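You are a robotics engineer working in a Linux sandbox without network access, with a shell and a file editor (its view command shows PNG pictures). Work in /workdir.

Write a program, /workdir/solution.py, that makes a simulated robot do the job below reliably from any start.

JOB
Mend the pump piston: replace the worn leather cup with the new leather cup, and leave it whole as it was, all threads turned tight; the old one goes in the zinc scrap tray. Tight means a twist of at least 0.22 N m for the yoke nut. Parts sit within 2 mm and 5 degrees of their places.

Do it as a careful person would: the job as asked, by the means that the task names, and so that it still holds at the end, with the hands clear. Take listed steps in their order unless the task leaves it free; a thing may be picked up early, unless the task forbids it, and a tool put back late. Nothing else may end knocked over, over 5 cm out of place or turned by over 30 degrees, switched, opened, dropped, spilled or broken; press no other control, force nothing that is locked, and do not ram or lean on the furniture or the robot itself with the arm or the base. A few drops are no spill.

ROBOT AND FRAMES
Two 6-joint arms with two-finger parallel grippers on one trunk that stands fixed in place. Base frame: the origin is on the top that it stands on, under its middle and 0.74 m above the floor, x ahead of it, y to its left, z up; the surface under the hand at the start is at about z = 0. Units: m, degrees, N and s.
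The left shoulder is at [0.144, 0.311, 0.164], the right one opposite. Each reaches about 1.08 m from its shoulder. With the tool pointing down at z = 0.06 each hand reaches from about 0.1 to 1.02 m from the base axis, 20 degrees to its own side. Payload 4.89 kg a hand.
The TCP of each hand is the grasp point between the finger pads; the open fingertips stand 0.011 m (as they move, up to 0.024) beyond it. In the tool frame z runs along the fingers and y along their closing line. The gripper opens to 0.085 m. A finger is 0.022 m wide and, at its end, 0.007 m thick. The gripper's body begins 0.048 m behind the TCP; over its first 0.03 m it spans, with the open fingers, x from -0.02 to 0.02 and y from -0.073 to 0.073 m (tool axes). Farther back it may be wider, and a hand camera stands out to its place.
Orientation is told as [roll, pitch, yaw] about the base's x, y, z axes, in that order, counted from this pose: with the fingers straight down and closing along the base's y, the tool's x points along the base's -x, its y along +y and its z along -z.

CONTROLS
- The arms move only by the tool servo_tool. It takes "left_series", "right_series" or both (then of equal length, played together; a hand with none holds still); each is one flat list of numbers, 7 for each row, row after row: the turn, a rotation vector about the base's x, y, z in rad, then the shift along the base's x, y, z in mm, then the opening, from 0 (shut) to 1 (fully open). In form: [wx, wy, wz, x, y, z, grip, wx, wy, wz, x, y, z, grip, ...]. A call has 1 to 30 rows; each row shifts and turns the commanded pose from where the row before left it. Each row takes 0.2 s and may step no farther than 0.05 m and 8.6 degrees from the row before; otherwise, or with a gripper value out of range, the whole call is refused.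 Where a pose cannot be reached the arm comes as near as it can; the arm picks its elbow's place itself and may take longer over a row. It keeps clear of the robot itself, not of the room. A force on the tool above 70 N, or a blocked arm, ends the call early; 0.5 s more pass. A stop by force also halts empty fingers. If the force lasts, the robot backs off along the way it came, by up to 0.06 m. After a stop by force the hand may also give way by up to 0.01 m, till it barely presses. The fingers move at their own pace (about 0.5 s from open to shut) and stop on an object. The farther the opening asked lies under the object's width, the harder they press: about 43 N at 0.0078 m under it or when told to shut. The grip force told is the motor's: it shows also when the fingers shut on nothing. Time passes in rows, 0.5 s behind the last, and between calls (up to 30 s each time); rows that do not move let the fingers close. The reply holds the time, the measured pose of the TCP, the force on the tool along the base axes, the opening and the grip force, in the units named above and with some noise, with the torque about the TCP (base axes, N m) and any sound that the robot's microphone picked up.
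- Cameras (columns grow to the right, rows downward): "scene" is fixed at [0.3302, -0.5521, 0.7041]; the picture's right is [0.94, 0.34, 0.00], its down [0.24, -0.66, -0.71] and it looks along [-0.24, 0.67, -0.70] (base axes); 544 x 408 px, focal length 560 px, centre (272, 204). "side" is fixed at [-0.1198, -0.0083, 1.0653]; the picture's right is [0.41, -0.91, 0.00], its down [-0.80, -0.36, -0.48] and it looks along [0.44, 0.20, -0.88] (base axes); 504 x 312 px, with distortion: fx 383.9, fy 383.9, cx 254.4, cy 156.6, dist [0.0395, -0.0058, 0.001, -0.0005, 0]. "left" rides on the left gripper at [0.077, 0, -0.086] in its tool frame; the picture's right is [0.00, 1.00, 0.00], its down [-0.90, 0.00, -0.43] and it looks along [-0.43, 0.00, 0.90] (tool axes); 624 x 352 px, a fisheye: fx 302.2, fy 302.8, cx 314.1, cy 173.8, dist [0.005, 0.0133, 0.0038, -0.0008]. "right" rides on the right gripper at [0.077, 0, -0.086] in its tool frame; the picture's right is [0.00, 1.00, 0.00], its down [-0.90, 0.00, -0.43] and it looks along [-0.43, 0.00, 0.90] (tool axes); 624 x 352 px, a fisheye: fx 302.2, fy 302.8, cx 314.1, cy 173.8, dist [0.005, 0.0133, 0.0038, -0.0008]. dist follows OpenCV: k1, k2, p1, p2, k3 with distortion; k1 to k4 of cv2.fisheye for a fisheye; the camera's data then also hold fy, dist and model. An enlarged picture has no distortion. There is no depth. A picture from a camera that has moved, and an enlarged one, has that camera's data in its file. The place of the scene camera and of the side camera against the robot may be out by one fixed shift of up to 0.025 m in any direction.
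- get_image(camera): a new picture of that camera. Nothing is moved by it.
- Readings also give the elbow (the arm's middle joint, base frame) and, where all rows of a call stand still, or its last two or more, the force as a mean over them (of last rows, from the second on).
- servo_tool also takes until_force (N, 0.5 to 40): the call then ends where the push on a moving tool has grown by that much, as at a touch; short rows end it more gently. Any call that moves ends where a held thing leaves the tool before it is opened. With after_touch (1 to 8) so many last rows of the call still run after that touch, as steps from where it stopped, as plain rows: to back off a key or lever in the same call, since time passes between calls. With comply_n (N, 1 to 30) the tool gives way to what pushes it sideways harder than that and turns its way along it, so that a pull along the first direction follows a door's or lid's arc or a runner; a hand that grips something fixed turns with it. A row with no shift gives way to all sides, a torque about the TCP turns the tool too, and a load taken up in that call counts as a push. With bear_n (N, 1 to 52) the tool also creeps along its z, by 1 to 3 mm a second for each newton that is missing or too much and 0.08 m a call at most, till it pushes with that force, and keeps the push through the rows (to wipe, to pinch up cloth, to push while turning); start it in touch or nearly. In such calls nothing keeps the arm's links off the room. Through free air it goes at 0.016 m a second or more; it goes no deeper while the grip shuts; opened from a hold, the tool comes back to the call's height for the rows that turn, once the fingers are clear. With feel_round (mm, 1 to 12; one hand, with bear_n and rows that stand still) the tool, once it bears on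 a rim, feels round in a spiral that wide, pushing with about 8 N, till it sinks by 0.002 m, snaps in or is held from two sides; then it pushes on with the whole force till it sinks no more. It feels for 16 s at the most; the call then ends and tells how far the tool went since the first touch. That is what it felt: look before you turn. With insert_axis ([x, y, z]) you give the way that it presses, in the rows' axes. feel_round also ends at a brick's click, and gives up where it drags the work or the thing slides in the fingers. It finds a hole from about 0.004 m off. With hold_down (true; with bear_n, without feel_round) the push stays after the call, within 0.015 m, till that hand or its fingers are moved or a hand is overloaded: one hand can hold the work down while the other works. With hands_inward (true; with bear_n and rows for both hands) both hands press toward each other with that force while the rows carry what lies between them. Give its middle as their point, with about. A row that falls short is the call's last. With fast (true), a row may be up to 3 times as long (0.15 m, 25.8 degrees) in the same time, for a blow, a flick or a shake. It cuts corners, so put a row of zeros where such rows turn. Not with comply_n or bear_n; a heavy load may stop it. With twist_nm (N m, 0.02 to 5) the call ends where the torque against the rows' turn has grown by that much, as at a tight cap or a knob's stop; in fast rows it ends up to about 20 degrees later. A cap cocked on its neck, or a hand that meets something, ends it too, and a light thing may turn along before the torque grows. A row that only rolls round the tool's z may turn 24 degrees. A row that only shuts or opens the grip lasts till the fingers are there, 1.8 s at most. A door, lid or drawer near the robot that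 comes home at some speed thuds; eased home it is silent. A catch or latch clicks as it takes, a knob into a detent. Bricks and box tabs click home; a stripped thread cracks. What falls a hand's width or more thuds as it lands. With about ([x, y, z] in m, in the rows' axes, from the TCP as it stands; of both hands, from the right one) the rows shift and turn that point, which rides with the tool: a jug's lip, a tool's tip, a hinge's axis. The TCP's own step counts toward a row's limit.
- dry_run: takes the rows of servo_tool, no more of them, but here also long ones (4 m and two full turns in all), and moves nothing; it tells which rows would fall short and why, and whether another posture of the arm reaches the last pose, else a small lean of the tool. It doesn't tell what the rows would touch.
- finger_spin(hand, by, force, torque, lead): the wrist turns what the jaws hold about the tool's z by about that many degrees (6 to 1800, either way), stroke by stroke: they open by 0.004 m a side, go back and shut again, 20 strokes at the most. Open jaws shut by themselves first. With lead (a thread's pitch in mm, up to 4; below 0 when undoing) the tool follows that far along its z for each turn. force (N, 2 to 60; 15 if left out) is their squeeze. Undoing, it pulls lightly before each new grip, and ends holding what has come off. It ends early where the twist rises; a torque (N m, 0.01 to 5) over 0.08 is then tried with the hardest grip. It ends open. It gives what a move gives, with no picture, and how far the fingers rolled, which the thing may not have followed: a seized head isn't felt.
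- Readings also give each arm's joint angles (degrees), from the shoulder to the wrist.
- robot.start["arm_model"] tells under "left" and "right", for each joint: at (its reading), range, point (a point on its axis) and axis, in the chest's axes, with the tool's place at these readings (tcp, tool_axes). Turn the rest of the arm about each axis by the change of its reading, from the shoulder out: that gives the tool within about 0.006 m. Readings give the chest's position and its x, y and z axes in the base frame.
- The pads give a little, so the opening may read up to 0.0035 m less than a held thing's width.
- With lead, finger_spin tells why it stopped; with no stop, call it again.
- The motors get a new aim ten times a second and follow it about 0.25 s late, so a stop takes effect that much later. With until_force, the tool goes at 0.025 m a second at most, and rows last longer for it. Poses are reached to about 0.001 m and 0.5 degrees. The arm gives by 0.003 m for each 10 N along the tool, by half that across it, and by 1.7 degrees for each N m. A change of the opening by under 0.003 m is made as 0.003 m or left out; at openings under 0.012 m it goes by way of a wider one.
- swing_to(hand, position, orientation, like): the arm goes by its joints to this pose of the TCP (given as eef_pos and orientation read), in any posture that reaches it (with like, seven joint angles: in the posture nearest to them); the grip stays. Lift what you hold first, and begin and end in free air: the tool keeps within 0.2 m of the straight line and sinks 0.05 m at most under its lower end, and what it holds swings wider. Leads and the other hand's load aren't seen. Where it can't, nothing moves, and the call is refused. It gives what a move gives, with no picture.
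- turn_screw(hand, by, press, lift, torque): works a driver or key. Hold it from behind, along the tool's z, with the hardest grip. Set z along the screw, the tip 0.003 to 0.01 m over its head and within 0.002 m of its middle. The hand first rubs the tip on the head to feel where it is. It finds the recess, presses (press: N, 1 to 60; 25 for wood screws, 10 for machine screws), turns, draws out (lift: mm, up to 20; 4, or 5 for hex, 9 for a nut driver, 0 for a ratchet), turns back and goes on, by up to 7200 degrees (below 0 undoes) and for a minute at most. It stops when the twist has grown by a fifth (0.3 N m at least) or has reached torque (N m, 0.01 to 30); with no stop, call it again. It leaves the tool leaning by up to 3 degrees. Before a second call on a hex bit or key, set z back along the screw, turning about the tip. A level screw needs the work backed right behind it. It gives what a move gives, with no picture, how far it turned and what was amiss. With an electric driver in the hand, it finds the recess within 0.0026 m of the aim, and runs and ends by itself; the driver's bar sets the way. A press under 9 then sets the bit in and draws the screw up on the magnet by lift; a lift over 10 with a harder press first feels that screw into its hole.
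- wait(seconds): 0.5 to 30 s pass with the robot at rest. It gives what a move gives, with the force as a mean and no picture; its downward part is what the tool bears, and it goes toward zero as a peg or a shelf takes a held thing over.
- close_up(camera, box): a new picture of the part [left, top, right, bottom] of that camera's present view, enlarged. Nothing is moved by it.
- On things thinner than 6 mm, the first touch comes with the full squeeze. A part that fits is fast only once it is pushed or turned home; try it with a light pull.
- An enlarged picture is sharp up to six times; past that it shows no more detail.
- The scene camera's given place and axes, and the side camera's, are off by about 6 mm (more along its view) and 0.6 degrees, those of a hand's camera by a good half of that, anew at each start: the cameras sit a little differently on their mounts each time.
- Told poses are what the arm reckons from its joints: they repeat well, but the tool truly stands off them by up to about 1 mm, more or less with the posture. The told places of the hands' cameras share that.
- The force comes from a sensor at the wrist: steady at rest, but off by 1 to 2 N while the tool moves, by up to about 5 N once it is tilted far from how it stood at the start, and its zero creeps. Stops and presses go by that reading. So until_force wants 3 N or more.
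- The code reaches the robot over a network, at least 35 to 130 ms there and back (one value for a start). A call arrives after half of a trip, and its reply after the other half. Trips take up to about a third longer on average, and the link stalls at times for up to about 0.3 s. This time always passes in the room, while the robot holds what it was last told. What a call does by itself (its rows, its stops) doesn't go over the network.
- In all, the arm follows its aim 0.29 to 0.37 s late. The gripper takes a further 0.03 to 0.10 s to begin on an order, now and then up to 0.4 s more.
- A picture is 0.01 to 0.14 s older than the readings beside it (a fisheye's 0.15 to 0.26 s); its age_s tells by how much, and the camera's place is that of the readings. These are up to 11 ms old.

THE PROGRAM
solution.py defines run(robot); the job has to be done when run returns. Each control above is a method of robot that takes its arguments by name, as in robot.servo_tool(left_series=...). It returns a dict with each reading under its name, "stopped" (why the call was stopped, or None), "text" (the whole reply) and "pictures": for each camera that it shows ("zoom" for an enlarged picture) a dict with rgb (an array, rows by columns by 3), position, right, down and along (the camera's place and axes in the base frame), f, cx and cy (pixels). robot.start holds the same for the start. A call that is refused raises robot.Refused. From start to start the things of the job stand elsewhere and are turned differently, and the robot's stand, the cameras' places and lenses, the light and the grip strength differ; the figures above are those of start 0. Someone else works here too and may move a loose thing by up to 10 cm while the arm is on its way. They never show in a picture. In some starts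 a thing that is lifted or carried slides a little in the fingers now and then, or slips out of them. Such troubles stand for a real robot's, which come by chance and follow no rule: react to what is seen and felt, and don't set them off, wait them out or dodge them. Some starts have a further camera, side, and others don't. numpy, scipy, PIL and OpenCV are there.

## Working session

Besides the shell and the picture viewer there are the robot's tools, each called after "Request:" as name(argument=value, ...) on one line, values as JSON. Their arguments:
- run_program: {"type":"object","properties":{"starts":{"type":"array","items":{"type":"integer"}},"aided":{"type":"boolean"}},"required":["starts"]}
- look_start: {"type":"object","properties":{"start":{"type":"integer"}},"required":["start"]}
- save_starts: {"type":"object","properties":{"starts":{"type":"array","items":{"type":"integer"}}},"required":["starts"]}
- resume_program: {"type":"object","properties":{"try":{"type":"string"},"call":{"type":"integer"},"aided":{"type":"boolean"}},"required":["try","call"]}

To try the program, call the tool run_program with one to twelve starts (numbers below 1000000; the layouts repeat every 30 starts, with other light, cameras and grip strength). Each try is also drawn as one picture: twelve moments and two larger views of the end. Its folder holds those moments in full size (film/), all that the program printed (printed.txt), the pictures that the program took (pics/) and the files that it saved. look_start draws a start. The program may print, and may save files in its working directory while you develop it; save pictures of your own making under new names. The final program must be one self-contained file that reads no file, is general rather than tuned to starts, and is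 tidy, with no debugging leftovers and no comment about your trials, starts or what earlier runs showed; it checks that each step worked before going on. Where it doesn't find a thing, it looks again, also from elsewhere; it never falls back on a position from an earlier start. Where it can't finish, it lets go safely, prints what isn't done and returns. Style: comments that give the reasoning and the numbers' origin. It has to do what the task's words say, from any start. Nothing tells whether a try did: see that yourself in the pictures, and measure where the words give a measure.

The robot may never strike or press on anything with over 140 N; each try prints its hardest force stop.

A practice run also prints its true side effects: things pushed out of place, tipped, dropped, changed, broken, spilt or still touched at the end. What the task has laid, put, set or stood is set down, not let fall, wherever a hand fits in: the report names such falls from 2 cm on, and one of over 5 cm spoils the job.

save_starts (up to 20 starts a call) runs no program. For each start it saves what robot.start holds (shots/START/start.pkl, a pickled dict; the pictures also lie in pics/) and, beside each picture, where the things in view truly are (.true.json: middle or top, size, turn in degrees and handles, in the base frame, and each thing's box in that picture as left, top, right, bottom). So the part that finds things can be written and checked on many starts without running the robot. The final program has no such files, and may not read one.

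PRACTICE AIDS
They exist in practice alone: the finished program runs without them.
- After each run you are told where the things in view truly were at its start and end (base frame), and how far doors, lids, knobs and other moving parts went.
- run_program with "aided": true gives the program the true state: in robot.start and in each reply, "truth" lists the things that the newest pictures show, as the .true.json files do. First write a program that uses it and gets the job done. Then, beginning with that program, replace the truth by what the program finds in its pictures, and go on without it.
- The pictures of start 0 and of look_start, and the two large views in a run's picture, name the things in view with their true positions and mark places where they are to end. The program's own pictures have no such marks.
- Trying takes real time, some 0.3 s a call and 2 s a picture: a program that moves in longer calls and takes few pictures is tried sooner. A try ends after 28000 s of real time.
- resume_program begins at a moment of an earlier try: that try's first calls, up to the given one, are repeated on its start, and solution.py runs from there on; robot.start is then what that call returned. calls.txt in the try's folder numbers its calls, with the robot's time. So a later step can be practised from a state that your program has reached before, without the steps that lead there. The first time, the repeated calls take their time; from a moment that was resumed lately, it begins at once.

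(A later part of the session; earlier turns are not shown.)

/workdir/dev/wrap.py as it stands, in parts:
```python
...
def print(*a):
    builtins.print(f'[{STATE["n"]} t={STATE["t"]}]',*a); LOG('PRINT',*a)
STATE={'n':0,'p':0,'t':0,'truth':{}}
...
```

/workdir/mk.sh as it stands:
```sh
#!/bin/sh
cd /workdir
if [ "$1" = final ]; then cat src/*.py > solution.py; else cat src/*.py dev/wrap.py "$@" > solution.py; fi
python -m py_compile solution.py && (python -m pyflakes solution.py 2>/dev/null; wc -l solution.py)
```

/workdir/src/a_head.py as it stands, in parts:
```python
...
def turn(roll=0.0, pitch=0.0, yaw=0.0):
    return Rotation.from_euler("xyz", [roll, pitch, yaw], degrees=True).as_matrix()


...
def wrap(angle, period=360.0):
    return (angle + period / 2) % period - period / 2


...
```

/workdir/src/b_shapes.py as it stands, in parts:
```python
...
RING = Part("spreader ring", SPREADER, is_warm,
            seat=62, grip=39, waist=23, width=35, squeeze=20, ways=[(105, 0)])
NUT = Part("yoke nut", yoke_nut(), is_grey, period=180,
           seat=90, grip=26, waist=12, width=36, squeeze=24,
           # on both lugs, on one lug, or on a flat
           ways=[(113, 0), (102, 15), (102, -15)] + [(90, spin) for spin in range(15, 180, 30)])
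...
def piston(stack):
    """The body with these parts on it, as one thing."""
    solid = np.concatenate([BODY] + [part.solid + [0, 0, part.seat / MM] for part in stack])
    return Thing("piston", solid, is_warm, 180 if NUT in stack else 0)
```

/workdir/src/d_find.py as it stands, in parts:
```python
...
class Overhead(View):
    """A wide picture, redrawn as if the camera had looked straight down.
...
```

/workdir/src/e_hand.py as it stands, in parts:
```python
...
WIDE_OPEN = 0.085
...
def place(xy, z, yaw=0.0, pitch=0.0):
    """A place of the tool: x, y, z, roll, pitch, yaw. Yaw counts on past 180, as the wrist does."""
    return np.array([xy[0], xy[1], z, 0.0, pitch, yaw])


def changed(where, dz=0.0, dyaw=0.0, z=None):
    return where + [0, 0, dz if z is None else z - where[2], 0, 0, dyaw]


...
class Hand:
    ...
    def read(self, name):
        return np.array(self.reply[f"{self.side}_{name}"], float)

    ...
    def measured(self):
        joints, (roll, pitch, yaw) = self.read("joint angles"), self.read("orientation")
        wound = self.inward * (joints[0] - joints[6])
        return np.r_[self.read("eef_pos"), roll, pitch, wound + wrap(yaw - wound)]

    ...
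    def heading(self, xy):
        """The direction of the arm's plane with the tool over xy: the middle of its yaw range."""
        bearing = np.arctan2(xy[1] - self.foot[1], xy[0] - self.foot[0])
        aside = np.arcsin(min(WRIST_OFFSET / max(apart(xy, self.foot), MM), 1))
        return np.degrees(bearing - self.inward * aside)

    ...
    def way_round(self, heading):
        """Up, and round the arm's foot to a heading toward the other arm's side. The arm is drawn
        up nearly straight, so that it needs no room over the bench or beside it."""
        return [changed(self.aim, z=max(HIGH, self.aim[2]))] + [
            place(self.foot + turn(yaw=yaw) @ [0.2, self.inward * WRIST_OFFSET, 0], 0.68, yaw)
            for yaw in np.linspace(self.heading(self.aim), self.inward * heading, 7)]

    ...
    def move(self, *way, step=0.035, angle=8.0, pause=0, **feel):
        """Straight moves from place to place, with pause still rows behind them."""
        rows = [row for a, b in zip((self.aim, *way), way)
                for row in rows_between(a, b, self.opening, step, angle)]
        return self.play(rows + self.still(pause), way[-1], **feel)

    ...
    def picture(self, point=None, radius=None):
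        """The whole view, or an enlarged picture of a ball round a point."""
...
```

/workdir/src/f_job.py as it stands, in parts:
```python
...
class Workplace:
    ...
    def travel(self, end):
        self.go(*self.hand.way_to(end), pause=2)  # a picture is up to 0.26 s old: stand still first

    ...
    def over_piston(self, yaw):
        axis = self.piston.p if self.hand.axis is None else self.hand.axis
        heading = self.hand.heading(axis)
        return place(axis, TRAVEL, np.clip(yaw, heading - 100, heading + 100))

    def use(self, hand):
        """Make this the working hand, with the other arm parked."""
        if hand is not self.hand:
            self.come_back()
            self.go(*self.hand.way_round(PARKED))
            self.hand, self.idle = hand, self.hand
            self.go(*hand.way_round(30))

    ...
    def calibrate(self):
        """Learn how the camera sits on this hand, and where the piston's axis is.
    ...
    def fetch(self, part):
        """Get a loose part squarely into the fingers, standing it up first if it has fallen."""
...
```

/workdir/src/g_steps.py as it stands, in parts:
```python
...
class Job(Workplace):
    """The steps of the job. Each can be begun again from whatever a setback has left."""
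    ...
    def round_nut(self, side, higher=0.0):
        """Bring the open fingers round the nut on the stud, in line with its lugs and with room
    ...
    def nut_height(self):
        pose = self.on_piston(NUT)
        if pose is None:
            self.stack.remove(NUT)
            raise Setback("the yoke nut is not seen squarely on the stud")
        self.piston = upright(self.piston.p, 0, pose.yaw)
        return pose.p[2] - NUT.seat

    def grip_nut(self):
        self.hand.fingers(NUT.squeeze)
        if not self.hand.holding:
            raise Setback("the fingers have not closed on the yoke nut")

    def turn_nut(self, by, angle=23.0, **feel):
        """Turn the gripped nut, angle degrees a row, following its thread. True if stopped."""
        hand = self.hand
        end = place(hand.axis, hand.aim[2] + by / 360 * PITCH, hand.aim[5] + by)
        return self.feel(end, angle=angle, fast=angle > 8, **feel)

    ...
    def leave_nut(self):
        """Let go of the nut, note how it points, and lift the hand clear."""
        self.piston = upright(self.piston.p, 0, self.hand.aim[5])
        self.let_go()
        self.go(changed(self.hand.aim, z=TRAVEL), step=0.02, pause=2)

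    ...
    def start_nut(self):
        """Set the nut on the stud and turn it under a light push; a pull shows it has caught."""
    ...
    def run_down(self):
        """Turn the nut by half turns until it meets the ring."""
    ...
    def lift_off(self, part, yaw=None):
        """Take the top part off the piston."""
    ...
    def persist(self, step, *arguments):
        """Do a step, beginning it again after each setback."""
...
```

View /workdir/pics/m1.png

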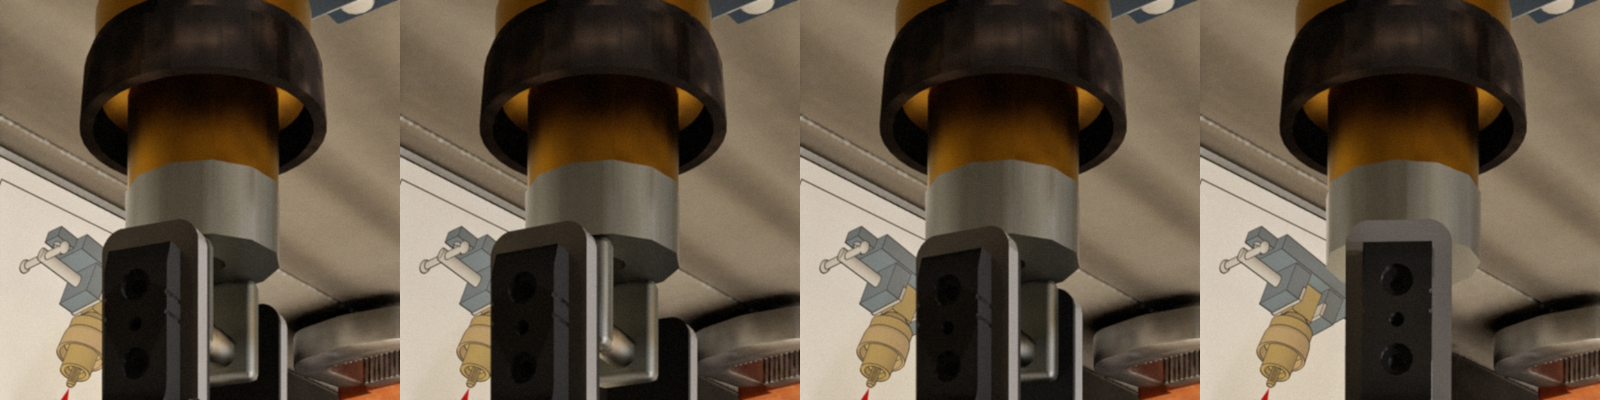

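```bash
cd /workdir; cat > /tmp/m.py <<'EOF'
import cv2,glob,numpy as np,sys
from scipy import ndimage
def edge(img,axis):
    g=np.abs(ndimage.gaussian_filter1d(ndimage.gaussian_filter1d(img,1.5,1-axis),1.5,axis,1))
    if axis==1: g=g.T
    k=np.clip(g.argmax(0),3,len(g)-4); idx=k[None]+np.arange(-3,4)[:,None]; w=np.take_along_axis(g,idx,0)**2
    return ((idx*w).sum(0)/w.sum(0)).mean()
for run in sys.argv[1:]:
    ref=None; out=[]
    for f in sorted(glob.glob(f'/workdir/runs/{run}/side_*.png')):
        im=cv2.imread(f).astype(np.float32); b=im[...,0]; gr=im.mean(2)
        v=np.array([edge(b[235:300,235:400],0), edge(gr[215:240,185:215],1), edge(gr[215:240,420:445],1), edge(gr[160:210,112:140],1), edge(gr[160:210,495:525],1),edge(im[140:170,165:190,2],0),edge(gr[5:20,150:190],1)])/6.7
        if ref is None: ref=v
        d=(v-ref)*1000
        out.append(f"{f.split('_')[-1][:-4]:4s} nutz{d[0]/0.88:5.0f} ringx{d[1]:5.0f}{d[2]:5.0f} cupx{d[3]:4.0f}{d[4]:4.0f} rimz{d[5]:4.0f} body{d[6]:4.0f}")
    print(run); n=(len(out)+1)//2
    for a,b in zip(out[:n],out[n:]+['']): print(a,' | ',b)
EOF
python /tmp/m.py 049_start5 049_start35
```

```text
049_start5
init nutz    0 ringx    0    0 cupx   0   0 rimz   0 body   0  |  4b   nutz  -16 ringx  168   86 cupx 143 164 rimz  -1 body-1045
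0a   nutz   35 ringx  113  106 cupx 153 160 rimz 124 body-1067  |  4c   nutz  -64 ringx   87  123 cupx 132 155 rimz -39 body-721
0b   nutz   34 ringx   73   92 cupx 124 141 rimz  29 body-700  |  4d   nutz  -36 ringx  115   45 cupx 143 155 rimz  96 body-724
0v   nutz    4 ringx   94  118 cupx 133 148 rimz  17 body-350  |  5a   nutz   -3 ringx   84   45 cupx 139 145 rimz 108 body-1040
0c   nutz   13 ringx   74   73 cupx 129 146 rimz 112 body-944  |  5b   nutz  -40 ringx  128   68 cupx 133 147 rimz -19 body-686
0d   nutz    3 ringx   89   31 cupx 119 146 rimz  97 body-713  |  5c   nutz  -54 ringx  106   79 cupx 135 155 rimz -10 body-1024
1a   nutz   -6 ringx  219   94 cupx 157 177 rimz 115 body-1058  |  5d   nutz  -15 ringx   90   57 cupx 140 149 rimz 106 body-1053
1b   nutz  -23 ringx  116   90 cupx 133 157 rimz -13 body-1055  |  6a   nutz  -34 ringx  107   63 cupx 156 167 rimz 117 body-1056
1c   nutz  -29 ringx  120    9 cupx 138 151 rimz  88 body-1049  |  6b   nutz  -45 ringx  100   91 cupx 134 159 rimz -11 body-1058
1d   nutz    7 ringx  110   75 cupx 151 160 rimz 118 body-710  |  6u   nutz  -51 ringx  125  100 cupx 137 157 rimz  16 body-381
2a   nutz  -12 ringx  126   95 cupx 159 171 rimz 113 body-1054  |  6v   nutz   -6 ringx   94   85 cupx 146 156 rimz 118 body-1081
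2b   nutz  -22 ringx  147   97 cupx 134 155 rimz -12 body-1060  |  6c   nutz  -41 ringx   97   58 cupx 140 150 rimz  32 body-349
2c   nutz    7 ringx  119   67 cupx 139 155 rimz  96 body-697  |  6d   nutz  -22 ringx  115   36 cupx 127 145 rimz  91 body-697
2d   nutz   -3 ringx  109   24 cupx 148 163 rimz 102 body-1062  |  7a   nutz  -13 ringx  102   57 cupx 138 153 rimz 117 body-1033
3a   nutz   -5 ringx  147  134 cupx 161 176 rimz 113 body-1034  |  7b   nutz  -50 ringx  107  103 cupx 139 159 rimz -15 body-336
3b   nutz   -7 ringx  117  116 cupx 138 157 rimz  18 body-707  |  7c   nutz  -48 ringx  112   64 cupx 137 151 rimz  34 body-1046
3u   nutz  107 ringx  138   53 cupx 140 146 rimz 137 body-1036  |  7d   nutz  -34 ringx  127   61 cupx 149 163 rimz 109 body-1029
3v   nutz  -13 ringx  110   68 cupx 128 150 rimz   1 body-1016  |  8a   nutz  -39 ringx  109   86 cupx 163 180 rimz 111 body-696
3c   nutz    2 ringx   79  -13 cupx 133 152 rimz  68 body-1051  |  8b   nutz  -56 ringx  141   77 cupx 145 160 rimz  -9 body-1025
3d   nutz    6 ringx  132   45 cupx 147 155 rimz 119 body-1044  |  8c   nutz  -40 ringx  129   77 cupx 137 154 rimz  33 body-1031
4a   nutz   20 ringx  138   37 cupx 137 156 rimz 130 body-1054  |  8d   nutz  -10 ringx  123   56 cupx 138 156 rimz 105 body-1023
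049_start35
init nutz    0 ringx    0    0 cupx   0   0 rimz   0 body   0  |  4b   nutz -384 ringx -190 -101 cupx-136  11 rimz 163 body-216
0a   nutz -327 ringx -165  -12 cupx-119  30 rimz 260 body-207  |  4c   nutz -367 ringx -173 -111 cupx-134  13 rimz 197 body-216
0b   nutz -339 ringx -165  -92 cupx-129  21 rimz 183 body-218  |  4d   nutz -365 ringx -169 -112 cupx-135  12 rimz 232 body-216
0v   nutz -404 ringx -369 -220 cupx-146   6 rimz -45 body-235  |  5a   nutz -319 ringx -206 -109 cupx-134   7 rimz  46 body-208
0c   nutz -329 ringx -158  -73 cupx-131  14 rimz 270 body-215  |  5b   nutz -379 ringx -187 -104 cupx-137   9 rimz 140 body-212
0d   nutz -343 ringx -154  -88 cupx-137   8 rimz 235 body-225  |  5c   nutz -374 ringx -185 -119 cupx-136   9 rimz 195 body-217
1a   nutz -325 ringx -158  -91 cupx-134   9 rimz 121 body-219  |  5d   nutz -349 ringx -242 -115 cupx-136   8 rimz 213 body-217
1b   nutz -382 ringx -161  -74 cupx-134  14 rimz 179 body-224  |  6a   nutz -325 ringx -174 -100 cupx-132  12 rimz 141 body-209
1c   nutz -341 ringx -155  -79 cupx-130  14 rimz 259 body-217  |  6b   nutz -362 ringx -181 -115 cupx-133  11 rimz 202 body-212
1d   nutz -354 ringx -154  -84 cupx-130  19 rimz 165 body-219  |  6u   nutz -367 ringx -398 -133 cupx-153  -4 rimz 168 body-230
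2a   nutz -329 ringx -164  -86 cupx-129  16 rimz 138 body-211  |  6v   nutz -367 ringx -181 -135 cupx-136  10 rimz 162 body-208
2b   nutz -366 ringx -162  -77 cupx-129  17 rimz 186 body-213  |  6c   nutz -350 ringx -403 -109 cupx-161 -10 rimz 197 body-232
2c   nutz -354 ringx -161  -93 cupx-139   7 rimz 200 body-225  |  6d   nutz -344 ringx -158 -111 cupx-130  17 rimz 215 body-202
2d   nutz -337 ringx -162  -80 cupx-135   8 rimz 175 body-220  |  7a   nutz -350 ringx -401 -143 cupx-157  -7 rimz  73 body-226
3a   nutz -345 ringx -170  -79 cupx-131  16 rimz  78 body-216  |  7b   nutz -385 ringx -185 -105 cupx-141   8 rimz 167 body-218
3b   nutz -353 ringx -165 -106 cupx-138   6 rimz 167 body-219  |  7c   nutz -351 ringx -191 -104 cupx-143   5 rimz 242 body-211
3u   nutz -243 ringx -322  -79 cupx-132  11 rimz 292 body-222  |  7d   nutz -370 ringx -385 -136 cupx-166 -15 rimz 187 body-240
3v   nutz -396 ringx -277  -80 cupx-137  14 rimz -33 body-220  |  8a   nutz -339 ringx -157 -114 cupx-138   9 rimz 108 body-201
3c   nutz -357 ringx -215 -106 cupx-143   4 rimz 238 body-220  |  8b   nutz -380 ringx -200 -116 cupx-145   4 rimz 140 body-215
3d   nutz -348 ringx -321 -127 cupx-150  -4 rimz 215 body-221  |  8c   nutz -359 ringx -359 -141 cupx-158  -9 rimz 213 body-227
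4a   nutz -331 ringx -152  -78 cupx-119  26 rimz  90 body-187  |  8d   nutz -339 ringx -319 -113 cupx-150  -4 rimz 212 body-220
```

```bash
cd /workdir; cat > dev/x3.py <<'EOF'
def steps(j,d,n,z,lim=9):
    h=j.hand; out=[f'[{wrap(h.measured[5],180):.0f}]']; ts=[0,0]
    for i in range(n):
        j.turn_nut(d); a=(float(h.read('wrist_torque')[2])-z)*-np.sign(d); ts.append(a)
        out.append(f'{a*100:.0f}')
        if np.mean(ts[-2:])>lim: break
    return ' '.join(out)+f' [{wrap(h.measured[5],180):.0f}]'
def _run(robot):
    j=Job(robot); j.persist(j.get_ready)
    if j.hand.side=='right': j.use(j.idle); j.calibrate()
    h,c=j.hand,j.idle
    j.hands_for=lambda *a:[h]; j.scout=h
    j.bare[int((Overhead.TOP-j.piston.p[1]-0.03)/Overhead.PIXEL):]=False
    j.travel(j.over_piston(0))
    yaw=c.heading(j.piston.p); c.opening=WIDE_OPEN
    c.move(*c.way_round(30)); c.axis=None
    w=place(j.piston.p-turn(yaw=yaw)@[0.125,0,0],0.139,yaw,-64.5)
    print(c.move(changed(place(w,0.4,yaw)-np.r_[turn(yaw=yaw)@[0.15,0,0],0,0,0]),changed(w,z=0.25)-np.r_[turn(yaw=yaw)@[0.065,0,0],0,0,0],pause=8),c.measured.round(3))
    def pic(tag):
        j.nut_height(); y=wrap(j.piston.yaw,180)
        v=c.picture(np.r_[j.piston.p[:2],0.094],0.042)
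        cv2.imwrite(f"side_{STATE['p']-1:03d}_{tag}_{y:.1f}.png",v.rgb[...,::-1].astype(np.uint8)); return round(y,1)
    def to(yaw,tag):
        j.round_nut(0,0.014); j.grip_nut(); j.turn_nut(wrap(yaw-j.piston.yaw,180),angle=3); j.leave_nut(); pic(tag)
    def tight(tag):
        j.round_nut(1,0.014); z=float(h.read('wrist_torque')[2]); j.grip_nut(); s=steps(j,-2,50,z,0.5); j.leave_nut(); print(tag,s,pic(tag))
    j.travel(j.over_piston(0)); pic('init'); j.first_yaw=j.piston.yaw
    to(30,'init'); to(60,'init')
    j.persist(j.take_off,NUT); j.persist(j.take_off,RING)
    j.fetch(NUT); j.start_nut(); print('engaged',pic('eng')); j.run_down(); tight('noring')
    to(30,'noring'); to(60,'noring')
    j.lift_off(NUT); j.start_nut(); print('engaged',pic('eng')); j.run_down(); tight('noring2')
    j.persist(j.take_off,NUT); j.persist(j.put_on,RING)
    j.fetch(NUT); j.start_nut(); print('engaged',pic('eng')); j.run_down(); print('stop',pic('ring'))
    to(60,'ring'); to(30,'ring'); tight('ring')
EOF
./mk.sh dev/x3.py
```

```text
1695 solution.py
```

Request:
run_program(starts=[5,35,65,95], aided=true)

```text
start 5: the program crashed; ended at 188 s after 82 calls; force stops 0; side effects: none; picture: runs/050_start5/film.png
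truly, at the start (base frame, m): new leather cup middle [0.174, 0.101, 0.009], turned -115.0 degrees; spreader ring middle [0.3, 0.1, 0.076], turned -90.0 degrees; yoke nut middle [0.3, 0.1, 0.11], turned -90.0 degrees; worn leather cup middle [0.3, 0.1, 0.067], turned -90.0 degrees; scrap top [0.3, -0.15, 0.004], turned -90.0 degrees; oil can middle [0.52, -0.26, 0.093], turned -75.0 degrees; tool box lid middle [0.619, 0.55, 0.167], turned to -0.0 degrees (shut 0.0, open 105.0); leaflet middle [0.55, 0.119, 0.133], turned -90.0 degrees; zinc scrap tray middle [0.3, -0.15, 0.011], turned -90.0 degrees; tool box middle [0.62, 0.55, 0.062], turned -92.0 degrees; wood varnish tin middle [0.46, -0.47, 0.059], turned -90.0 degrees; wooden mallet middle [0.69, -0.35, 0.03], turned -86.0 degrees
truly, at the end (base frame, m): new leather cup middle [0.174, 0.101, 0.009], turned -115.0 degrees; spreader ring middle [0.3, 0.1, 0.076], turned -90.0 degrees; yoke nut middle [0.3, 0.1, 0.11], turned -30.0 degrees; worn leather cup middle [0.3, 0.1, 0.067], turned -90.0 degrees; scrap top [0.3, -0.15, 0.004], turned -90.0 degrees; leaflet middle [0.55, 0.119, 0.133], turned -90.0 degrees; zinc scrap tray middle [0.3, -0.15, 0.011], turned -90.0 degrees
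truly, parts that move: tool box lid turns from 0 (shut) to 105 (open) degrees: -0 at the start, -0 to -0 on the way, -0 at the end
[59 t=160.0] fell short [ 1.82e-01 -5.30e-02  2.56e-01 -1.00e-01 -6.16e+01  5.26e+01]
cpu 65 robot 186.8
Traceback (most recent call last):
  File "solution.py", line 1639, in run
    try: _run(Spy(robot))
         ~~~~^^^^^^^^^^^^
  File "solution.py", line 1689, in _run
    j.persist(j.take_off,NUT); j.persist(j.take_off,RING)
    ~~~~~~~~~^^^^^^^^^^^^^^^^
  File "solution.py", line 1648, in _p2
    import zlib; open(f"state_{STATE['n']}.bin",'wb').write(zlib.compress(_pk.dumps((STATE.setdefault('step',0),STATE['n'],enc(d)))))
                                                                          ~~~~~~~~~^^^^^^^^^^^^^^^^^^^^^^^^^^^^^^^^^^^^^^^^^^^^^^^^
AttributeError: Can't get local object '_run.<locals>.<lambda>'

start 35: the program crashed; ended at 186 s after 81 calls; force stops 0; side effects: none; picture: runs/050_start35/film.png
truly, at the start (base frame, m): new leather cup middle [0.174, 0.101, 0.009], turned -115.0 degrees; spreader ring middle [0.3, 0.1, 0.076], turned -90.0 degrees; yoke nut middle [0.3, 0.1, 0.11], turned -90.0 degrees; worn leather cup middle [0.3, 0.1, 0.067], turned -90.0 degrees; scrap top [0.3, -0.15, 0.004], turned -90.0 degrees; oil can middle [0.52, -0.26, 0.093], turned -75.0 degrees; tool box lid middle [0.619, 0.55, 0.167], turned to -0.0 degrees (shut 0.0, open 105.0); leaflet middle [0.55, 0.119, 0.133], turned -90.0 degrees; zinc scrap tray middle [0.3, -0.15, 0.011], turned -90.0 degrees; pipe wrench middle [0.43, 0.57, 0.015], turned -84.0 degrees; wood varnish tin middle [0.46, -0.47, 0.059], turned -90.0 degrees; tool box middle [0.62, 0.55, 0.062], turned -92.0 degrees; wooden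 mallet middle [0.69, -0.35, 0.03], turned -86.0 degrees
truly, at the end (base frame, m): new leather cup middle [0.174, 0.101, 0.009], turned -115.0 degrees; spreader ring middle [0.3, 0.1, 0.076], turned -90.0 degrees; yoke nut middle [0.3, 0.1, 0.11], turned -30.0 degrees; worn leather cup middle [0.3, 0.1, 0.067], turned -90.0 degrees; scrap top [0.3, -0.15, 0.004], turned -90.0 degrees; leaflet middle [0.55, 0.119, 0.133], turned -90.0 degrees; zinc scrap tray middle [0.3, -0.15, 0.011], turned -90.0 degrees
truly, parts that move: tool box lid turns from 0 (shut) to 105 (open) degrees: -0 at the start, -0 to -0 on the way, -0 at the end
[58 t=158.5] fell short [ 1.82e-01 -5.30e-02  2.57e-01  1.00e-01 -6.18e+01  5.24e+01]
cpu 65 robot 185.0
Traceback (most recent call last):
  File "solution.py", line 1639, in run
    try: _run(Spy(robot))
         ~~~~^^^^^^^^^^^^
  File "solution.py", line 1689, in _run
    j.persist(j.take_off,NUT); j.persist(j.take_off,RING)
    ~~~~~~~~~^^^^^^^^^^^^^^^^
  File "solution.py", line 1648, in _p2
    import zlib; open(f"state_{STATE['n']}.bin",'wb').write(zlib.compress(_pk.dumps((STATE.setdefault('step',0),STATE['n'],enc(d)))))
                                                                          ~~~~~~~~~^^^^^^^^^^^^^^^^^^^^^^^^^^^^^^^^^^^^^^^^^^^^^^^^
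AttributeError: Can't get local object '_run.<locals>.<lambda>'

start 65: the program crashed; ended at 193 s after 82 calls; force stops 0; side effects: none; picture: runs/050_start65/film.png
truly, at the start (base frame, m): new leather cup middle [0.174, 0.101, 0.009], turned -115.0 degrees; spreader ring middle [0.3, 0.1, 0.076], turned -90.0 degrees; yoke nut middle [0.3, 0.1, 0.11], turned -90.0 degrees; worn leather cup middle [0.3, 0.1, 0.067], turned -90.0 degrees; scrap top [0.3, -0.15, 0.004], turned -90.0 degrees; tool box lid middle [0.619, 0.55, 0.167], turned to -0.0 degrees (shut 0.0, open 105.0); leaflet middle [0.55, 0.119, 0.133], turned -90.0 degrees; tool box middle [0.62, 0.55, 0.062], turned -92.0 degrees; pipe wrench middle [0.43, 0.57, 0.015], turned -84.0 degrees; oil can middle [0.52, -0.26, 0.093], turned -75.0 degrees; zinc scrap tray middle [0.3, -0.15, 0.011], turned -90.0 degrees
truly, at the end (base frame, m): new leather cup middle [0.174, 0.101, 0.009], turned -115.0 degrees; spreader ring middle [0.3, 0.1, 0.076], turned -90.0 degrees; yoke nut middle [0.3, 0.1, 0.11], turned -31.0 degrees; worn leather cup middle [0.3, 0.1, 0.067], turned -90.0 degrees; scrap top [0.3, -0.15, 0.004], turned -90.0 degrees; leaflet middle [0.55, 0.119, 0.133], turned -90.0 degrees; zinc scrap tray middle [0.3, -0.15, 0.011], turned -90.0 degrees
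truly, parts that move: tool box lid turns from 0 (shut) to 105 (open) degrees: -0 at the start, -0 to -0 on the way, -0 at the end
[59 t=163.9] fell short [ 1.82e-01 -5.20e-02  2.56e-01  3.00e-01 -6.16e+01  5.20e+01]
cpu 65 robot 192.1
Traceback (most recent call last):
  File "solution.py", line 1639, in run
    try: _run(Spy(robot))
         ~~~~^^^^^^^^^^^^
  File "solution.py", line 1689, in _run
    j.persist(j.take_off,NUT); j.persist(j.take_off,RING)
    ~~~~~~~~~^^^^^^^^^^^^^^^^
  File "solution.py", line 1648, in _p2
    import zlib; open(f"state_{STATE['n']}.bin",'wb').write(zlib.compress(_pk.dumps((STATE.setdefault('step',0),STATE['n'],enc(d)))))
                                                                          ~~~~~~~~~^^^^^^^^^^^^^^^^^^^^^^^^^^^^^^^^^^^^^^^^^^^^^^^^
AttributeError: Can't get local object '_run.<locals>.<lambda>'

start 95: the program crashed; ended at 184 s after 82 calls; force stops 0; side effects: none; picture: runs/050_start95/film.png
truly, at the start (base frame, m): new leather cup middle [0.174, 0.101, 0.009], turned -115.0 degrees; spreader ring middle [0.3, 0.1, 0.076], turned -90.0 degrees; yoke nut middle [0.3, 0.1, 0.11], turned -90.0 degrees; worn leather cup middle [0.3, 0.1, 0.067], turned -90.0 degrees; scrap top [0.3, -0.15, 0.004], turned -90.0 degrees; leaflet middle [0.55, 0.119, 0.133], turned -90.0 degrees; tool box lid middle [0.619, 0.55, 0.167], turned to -0.0 degrees (shut 0.0, open 105.0); oil can middle [0.52, -0.26, 0.093], turned -75.0 degrees; zinc scrap tray middle [0.3, -0.15, 0.011], turned -90.0 degrees
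truly, at the end (base frame, m): new leather cup middle [0.174, 0.101, 0.009], turned -115.0 degrees; spreader ring middle [0.3, 0.1, 0.076], turned -90.0 degrees; yoke nut middle [0.3, 0.1, 0.11], turned -30.0 degrees; worn leather cup middle [0.3, 0.1, 0.067], turned -90.0 degrees; scrap top [0.3, -0.15, 0.004], turned -90.0 degrees; leaflet middle [0.55, 0.119, 0.133], turned -90.0 degrees; zinc scrap tray middle [0.3, -0.15, 0.011], turned -90.0 degrees
truly, parts that move: tool box lid turns from 0 (shut) to 105 (open) degrees: -0 at the start, -0 to -0 on the way, -0 at the end
[59 t=156.9] fell short [ 1.83e-01 -5.40e-02  2.56e-01  6.00e-01 -6.19e+01  5.19e+01]
cpu 65 robot 183.5
Traceback (most recent call last):
  File "solution.py", line 1639, in run
    try: _run(Spy(robot))
         ~~~~^^^^^^^^^^^^
  File "solution.py", line 1689, in _run
    j.persist(j.take_off,NUT); j.persist(j.take_off,RING)
    ~~~~~~~~~^^^^^^^^^^^^^^^^
  File "solution.py", line 1648, in _p2
    import zlib; open(f"state_{STATE['n']}.bin",'wb').write(zlib.compress(_pk.dumps((STATE.setdefault('step',0),STATE['n'],enc(d)))))
                                                                          ~~~~~~~~~^^^^^^^^^^^^^^^^^^^^^^^^^^^^^^^^^^^^^^^^^^^^^^^^
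AttributeError: Can't get local object '_run.<locals>.<lambda>'
```

```bash
cd /workdir && ls && wc -l src/*.py && cat mk.sh && cat dev/x3.py
```

```text
__pycache__
dev
lg.sh
lq.sh
mk.sh
mont.py
pics
pn.py
pv.py
runs
shots
solution.py
src
src_v1
src_v2
src_v3
src_v4
start0
summ.py
   82 src/a_head.py
  177 src/b_shapes.py
  178 src/c_vision.py
  175 src/d_find.py
  197 src/e_hand.py
  417 src/f_job.py
  357 src/g_steps.py
 1583 total
#!/bin/sh
cd /workdir
if [ "$1" = final ]; then cat src/*.py > solution.py; else cat src/*.py dev/wrap.py "$@" > solution.py; fi
python -m py_compile solution.py && (python -m pyflakes solution.py 2>/dev/null; wc -l solution.py)
def steps(j,d,n,z,lim=9):
    h=j.hand; out=[f'[{wrap(h.measured[5],180):.0f}]']; ts=[0,0]
    for i in range(n):
        j.turn_nut(d); a=(float(h.read('wrist_torque')[2])-z)*-np.sign(d); ts.append(a)
        out.append(f'{a*100:.0f}')
        if np.mean(ts[-2:])>lim: break
    return ' '.join(out)+f' [{wrap(h.measured[5],180):.0f}]'
def _run(robot):
    j=Job(robot); j.persist(j.get_ready)
    if j.hand.side=='right': j.use(j.idle); j.calibrate()
    h,c=j.hand,j.idle
    j.hands_for=lambda *a:[h]; j.scout=h
    j.bare[int((Overhead.TOP-j.piston.p[1]-0.03)/Overhead.PIXEL):]=False
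    j.travel(j.over_piston(0))
    yaw=c.heading(j.piston.p); c.opening=WIDE_OPEN
    c.move(*c.way_round(30)); c.axis=None
    w=place(j.piston.p-turn(yaw=yaw)@[0.125,0,0],0.139,yaw,-64.5)
    print(c.move(changed(place(w,0.4,yaw)-np.r_[turn(yaw=yaw)@[0.15,0,0],0,0,0]),changed(w,z=0.25)-np.r_[turn(yaw=yaw)@[0.065,0,0],0,0,0],pause=8),c.measured.round(3))
    def pic(tag):
        j.nut_height(); y=wrap(j.piston.yaw,180)
        v=c.picture(np.r_[j.piston.p[:2],0.094],0.042)
        cv2.imwrite(f"side_{STATE['p']-1:03d}_{tag}_{y:.1f}.png",v.rgb[...,::-1].astype(np.uint8)); return round(y,1)
    def to(yaw,tag):
        j.round_nut(0,0.014); j.grip_nut(); j.turn_nut(wrap(yaw-j.piston.yaw,180),angle=3); j.leave_nut(); pic(tag)
    def tight(tag):
        j.round_nut(1,0.014); z=float(h.read('wrist_torque')[2]); j.grip_nut(); s=steps(j,-2,50,z,0.5); j.leave_nut(); print(tag,s,pic(tag))
    j.travel(j.over_piston(0)); pic('init'); j.first_yaw=j.piston.yaw
    to(30,'init'); to(60,'init')
    j.persist(j.take_off,NUT); j.persist(j.take_off,RING)
    j.fetch(NUT); j.start_nut(); print('engaged',pic('eng')); j.run_down(); tight('noring')
    to(30,'noring'); to(60,'noring')
    j.lift_off(NUT); j.start_nut(); print('engaged',pic('eng')); j.run_down(); tight('noring2')
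    j.persist(j.take_off,NUT); j.persist(j.put_on,RING)
    j.fetch(NUT); j.start_nut(); print('engaged',pic('eng')); j.run_down(); print('stop',pic('ring'))
    to(60,'ring'); to(30,'ring'); tight('ring')
```

```bash
cd /workdir && cat src/g_steps.py
```

```text
# ---------------------------------------------------------------------------------------------
# The job
# ---------------------------------------------------------------------------------------------

PITCH = 1.5 * MM  # the stud is an M10, with a right-hand thread
LUGS = 14 * MM    # this much over their usual height the pads lie on the nut's flat lugs
# Twice the 0.22 N m asked for, as the wrist's reading flickers by some 0.2 N m under load. Not
# much more is to be had: a weak grip slides at about 0.55.
TIGHT = 0.45
STROKES = 18      # half turns: more than the 12 mm that the stud reaches into the nut can take
TRIES = 15        # for each step


def in_tray(pose, tray):
    """Whether a cup lies flat within the tray's walls."""
    x, y, z = tray.inverse().apply(pose.apply(WORN.shape.middle))
    return abs(x) < 0.03 and abs(y) < 0.04 and askew(WORN, pose.axes) < 10 and z < TRAY.height


class Job(Workplace):
    """The steps of the job. Each can be begun again from whatever a setback has left."""

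    def __init__(self, robot):
        super().__init__(robot)
        self.first_yaw = None  # how the yoke pointed before the job

    def get_ready(self):
        if self.idle.move(*self.idle.way_round(PARKED)):
            raise Setback("the idle arm was stopped on its way")
        self.piston = self.find(piston(self.stack))
        self.where = {thing: self.find(thing) for thing in (NEW, TRAY)}
        self.use(self.hands_for(self.piston.p, self.where[TRAY].p)[0])
        self.calibrate()
        self.map_bench()

    # The nut

    def round_nut(self, side, higher=0.0):
        """Bring the open fingers round the nut on the stud, in line with its lugs and with room
        for a stroke that undoes it (side -1) or does it up (1). Returns its height over its seat."""
        hand = self.hand
        middle = hand.heading(hand.axis) + 45 * side
        hand.opening = NUT.width + 0.02
        self.travel(place(hand.axis, TRAVEL, middle + wrap(self.piston.yaw - middle, 180)))
        height = self.nut_height()
        yaw = middle + wrap(self.piston.yaw - middle, 180)
        self.go(place(hand.axis, TRAVEL, yaw))
        self.go(place(hand.axis, NUT.seat + height + NUT.grip + higher, yaw), until_force=6)
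        return height

    def nut_height(self):
        pose = self.on_piston(NUT)
        if pose is None:
            self.stack.remove(NUT)
            raise Setback("the yoke nut is not seen squarely on the stud")
        self.piston = upright(self.piston.p, 0, pose.yaw)
        return pose.p[2] - NUT.seat

    def grip_nut(self):
        self.hand.fingers(NUT.squeeze)
        if not self.hand.holding:
            raise Setback("the fingers have not closed on the yoke nut")

    def turn_nut(self, by, angle=23.0, **feel):
        """Turn the gripped nut, angle degrees a row, following its thread. True if stopped."""
        hand = self.hand
        end = place(hand.axis, hand.aim[2] + by / 360 * PITCH, hand.aim[5] + by)
        return self.feel(end, angle=angle, fast=angle > 8, **feel)

    def turn_back(self, height, yaw):
        """Let go of the nut, which stands height over its seat, and turn the hand to this yaw."""
        self.hand.fingers(NUT.width + 0.011)
        self.go(place(self.hand.axis, NUT.seat + height + NUT.grip, yaw), angle=23, fast=True)

    def leave_nut(self):
        """Let go of the nut, note how it points, and lift the hand clear."""
        self.piston = upright(self.piston.p, 0, self.hand.aim[5])
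        self.let_go()
        self.go(changed(self.hand.aim, z=TRAVEL), step=0.02, pause=2)

    def thread_holds(self):
        """Pull lightly on the gripped nut; the way is well over what arm and pads give."""
        return self.feel(changed(self.hand.aim, dz=12 * MM), until_force=8, step=2 * MM)

    def unscrew(self):
        """Undo the nut by half turns, until a light pull finds it free."""
        hand = self.hand
        heading = hand.heading(hand.axis)
        height = self.round_nut(-1)
        if self.first_yaw is None:
            self.first_yaw = self.piston.yaw
        for _ in range(STROKES):
            self.grip_nut()
            rise = (heading + 90 - hand.aim[5]) / 360 * PITCH
            if height < 0.4 * MM:  # a tight nut is broken loose slowly
                self.turn_nut(40, angle=5)
            if self.turn_nut(heading + 90 - hand.aim[5]):
                raise Setback("the yoke nut does not turn")
            height += rise
            # It can't be free before it has risen by half of the stud's 12 mm in it.
            if height > 6 * MM and not self.thread_holds():
                self.held, self.grasp = NUT, upright((0, 0), -NUT.grip)
                return
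            height = min(height, 10 * MM)
            self.turn_back(height, heading - 90)
        raise Setback("the yoke nut does not come off")

    def start_nut(self):
        """Set the nut on the stud and turn it under a light push; a pull shows it has caught."""
        hand = self.hand
        # The thread is a whole number of turns long and tightening adds some 10 degrees, so from
        # this yaw the yoke ends pointing much as it did at first.
        middle = hand.heading(hand.axis) + 65
        home = self.line_up(middle + wrap(self.first_yaw + 10 - self.grasp.yaw - middle, 180))
        if not self.feel(changed(home, dz=4 * MM), until_force=5, step=2 * MM):
            raise Setback("the yoke nut does not meet the stud")
        self.go(hand.aim, hand.aim, hand.aim, changed(hand.aim, dyaw=-90), bear_n=5)
        if not self.thread_holds():
            raise Setback("the yoke nut has not caught the thread")
        self.stack.append(NUT)
        self.leave_nut()

    def run_down(self):
        """Turn the nut by half turns until it meets the ring."""
        hand = self.hand
        heading = hand.heading(hand.axis)
        height = self.round_nut(1)
        for _ in range(STROKES):
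            self.grip_nut()
            by = heading - 90 - hand.aim[5]
            height = max(height + by / 360 * PITCH, 0)
            # A stop comes 0.3 s late, so the last turn before the seat is made slowly. The free
            # nut turns with some 0.05 N m.
            if self.turn_nut(by, angle=23 if height > PITCH else 8, twist_nm=0.15):
                break
            self.turn_back(height, heading + 90)
        self.leave_nut()

    def twist(self):
        """The wrist's reading of the torque that does the nut up, as a mean of three."""
        readings = []
        for _ in range(3):
            self.hand.send(self.hand.still(2))
            readings.append(self.hand.read("wrist_torque")[2])
        return np.mean(readings)

    def pull_tight(self):
        """Turn the nut slowly until it bears, and then on degree by degree: a stop by torque would
        come at the first flicker. Tells whether it has withstood the full twist for three steps."""
        zero, twists = self.twist(), [0, 0]
        self.grip_nut()
        if self.turn_nut(-75, angle=1.5, twist_nm=0.2):
            for _ in range(12):  # each degree adds some 0.15 N m
                self.turn_nut(-1)
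                twists.append(self.twist() - zero)
                if np.mean(twists[-3:]) > TIGHT:
                    return True
        return False

    def tighten(self):
        """Tighten the nut by its lugs: pads on the corners of its body would roll round them."""
        for _ in range(4):
            if self.round_nut(1, LUGS) > 1.2 * MM:
                break
            tight = self.pull_tight()
            self.leave_nut()
            if tight and self.nut_height() < 1.2 * MM:
                return
        raise Setback("the yoke nut does not get tight on its seat")

    def screw_on(self):
        self.track_down(NUT)
        if NUT in self.stack and self.round_nut(-1) > 1.5 * MM:
            self.lift_off(NUT)  # a nut that fell onto the stud, or jammed on it, may be cocked
        if NUT not in self.stack:
            if not self.held:
                self.fetch(NUT)
            self.start_nut()
        self.run_down()
        self.tighten()

    # Taking apart

    def lift_off(self, part, yaw=None):
        """Take the top part off the piston."""
        hand = self.hand
        if part is NUT:
            self.unscrew()
        else:
            hand.opening = part.width + 0.02
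            where = self.over_piston(hand.aim[5] if yaw is None else yaw)
            self.travel(where)
            pose = self.on_piston(part)
            if pose is None:
                self.stack.remove(part)
                raise Setback(f"the {part.name} is not seen squarely on the piston")
            self.go(changed(where, z=pose.p[2] + part.grip + 0.03))
            self.go(changed(where, z=pose.p[2] + part.grip), until_force=6)
            self.close_on(part, pose)
        self.stack.remove(part)
        self.go(changed(hand.aim, z=STUD_TOP + part.grip + 0.01), until_force=40)

    def take_off(self, part):
        """See that this part is off the piston and lies on the bench, out of the way."""
        self.track_down(part)
        if part in self.stack:
            self.lift_off(part)
        elif min(apart(self.where[part].p, pose.p) for pose in (self.piston, self.where[TRAY])) < 0.07:
            self.pick_up(part, self.piston.p)
        if self.held:
            self.put_aside()
        if part not in self.where:
            raise Setback(f"the {part.name} does not stand where it was set")

    def reach_into_tray(self, hands, grasp):
        """The place of a hand that, holding the worn cup in this way, lays it flat in the tray."""
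        floor = self.where[TRAY].p + TRAY_FLOOR * UP
        ways = [turn(0, lean, yaw) @ grasp.axes for lean in LEANS for yaw in range(0, 360, 30)]
        flattest = min(askew(WORN, axes) for axes in ways)
        options = [(askew(WORN, axes) / 12, WORN.shape.resting(axes, floor) @ grasp.inverse(),
                    WORN.width + 0.013)
                   for axes in ways if askew(WORN, axes) < flattest + 35]
        return self.arrange(hands, options, self.room())

    def scrap_worn_cup(self):
        self.track_down(WORN)
        if WORN in self.where and in_tray(self.where[WORN], self.where[TRAY]):
            return
        if WORN in self.stack:
            hands = self.hands_for(self.piston.p, self.where[TRAY].p)
            self.lift_off(WORN, self.reach_into_tray(hands, upright((0, 0), -WORN.grip))[5])
        else:
            self.pick_up(WORN, self.where[TRAY].p)
        # The tray may be moved while the hand is on its way: see that it is right below. The cup
        # hides a part of it and shades the rest, so less support than usual will do.
        for _ in range(3):
            where = self.reach_into_tray([self.hand], self.grasp)
            self.travel(changed(where, z=TRAVEL))
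            support, tray = match(self.hand.picture(), TRAY, self.where[TRAY], 0.12)
            if support > SURE / 2 and apart(tray.p, self.where[TRAY].p) < 0.015:
                pose = self.set_down(where, tray.p * [1, 1, 0] + TRAY_FLOOR * UP)
                if pose is None or not in_tray(pose, tray):
                    raise Setback("the worn cup is not seen in the tray")
                self.where[WORN] = pose
                return
            self.where[TRAY] = self.find(TRAY)
        raise Setback("the tray is not seen below the hand")

    # Putting together

    def line_up(self, yaw):
        """Bring the held part over the stud; returns the hand's place with the part on its seat."""
        hand, part = self.hand, self.held
        self.travel(place(hand.axis, STUD_TOP + part.grip + 0.024, yaw))
        if (not self.look_in_hand() or self.grasp.tilt > 12
                or np.linalg.norm(self.grasp.p + part.grip * UP) > 8 * MM):
            raise Setback(f"the {part.name} has slid too far in the fingers")
        seat = upright(hand.axis, part.seat, yaw + self.grasp.yaw)
        home = hand.place_of(seat @ self.grasp.inverse(), yaw)
        self.go(changed(home, dz=STUD_TOP - part.seat + 4 * MM), until_force=6)
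        return home

    def seated(self, part):
        """Whether the part is seen on its seat, well within the 2 mm and 5 degrees allowed."""
        pose = self.on_piston(part)
        return pose is not None and abs(pose.p[2] - part.seat) < 1.3 * MM and pose.tilt < 3

    def put_on(self, part):
        """Lower the cup or the ring over stud and boss onto its seat."""
        self.track_down(part)
        if part not in self.stack:
            self.fetch(part)
        elif self.seated(part):
            return
        else:
            self.lift_off(part)
        hand = self.hand
        home = self.line_up(self.over_piston(hand.aim[5])[5])
        self.go(changed(home, dz=BOSS_TOP - part.seat + 3 * MM), until_force=6)
        self.feel(changed(home, dz=-1.5 * MM), until_force=7, step=3 * MM)
        if hand.aim[2] > home[2] + 0.012:  # it has caught on the edge of the boss
            self.feel(hand.aim, pause=2, bear_n=8, feel_round=3)
        if hand.aim[2] > home[2] + 0.012:
            raise Setback(f"the {part.name} does not go over the boss")
        self.let_go()
        self.stack.append(part)
        self.go(changed(hand.aim, dz=0.03), step=0.015, pause=2)
        if not self.seated(part):
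            raise Setback(f"the {part.name} does not sit on its seat")

    def check_tray(self):
        """Someone else works here too: see from above that the worn cup still lies in the tray."""
        self.where.pop(WORN, None)
        self.where[TRAY] = self.find(TRAY)
        self.where[WORN] = self.find(WORN)
        self.scrap_worn_cup()

    # Setbacks

    def back_off(self):
        """Lift the hand clear, and set down what it still holds."""
        hand = self.hand
        if not self.held and hand.holding:
            self.let_go()
        clear = changed(hand.aim, z=max(hand.aim[2], TRAVEL))
        if self.feel(clear, until_force=25):  # what won't come up is held by something else
            self.let_go()
            self.go(clear, until_force=25)
        if self.held:
            self.put_aside()
        if self.scout and hand.axis is None:  # a hand can't work until it is calibrated
            self.use(self.scout)

    def persist(self, step, *arguments):
        """Do a step, beginning it again after each setback."""
        setbacks = []
        while len(setbacks) < TRIES and sum(isinstance(s, OutOfReach) for s in setbacks) < 3:
            try:
                if setbacks:
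                    self.back_off()
                step(*arguments)
                return
            except (Setback, self.robot.Refused) as setback:
                setbacks.append(setback)
                print(f"Setback: {setback}.")
        raise GiveUp(setbacks[-1])

    def withdraw(self):
        """End with empty hands, clear of everything."""
        try:
            self.back_off()
        except (Setback, self.robot.Refused):
            if self.held:  # it can't be carried off: lower it onto whatever is below
                self.hand.move(changed(self.hand.aim, z=TIP), until_force=5)
            self.let_go()
        self.hand.move(changed(self.hand.aim, z=max(self.hand.aim[2], 0.25)))


def run(robot):
    job = Job(robot)
    steps = [("find the piston, the new cup and the tray", job.get_ready),
             ("take off the yoke nut", job.take_off, NUT),
             ("take off the spreader ring", job.take_off, RING),
             ("lay the worn cup in the tray", job.scrap_worn_cup),
             ("fit the new cup", job.put_on, NEW),
             ("put back the spreader ring", job.put_on, RING),
             ("screw the yoke nut tight", job.screw_on),
             ("check that the worn cup is still in the tray", job.check_tray)]
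    try:
        while steps:
            job.persist(*steps[0][1:])
            steps.pop(0)
        print("Done: new cup fitted, ring and nut back on and tight, worn cup in the tray.")
    except GiveUp as reason:
        print(f"Gave up: {reason}. Not done: " + "; ".join(step[0] for step in steps) + ".")
    job.withdraw()
```

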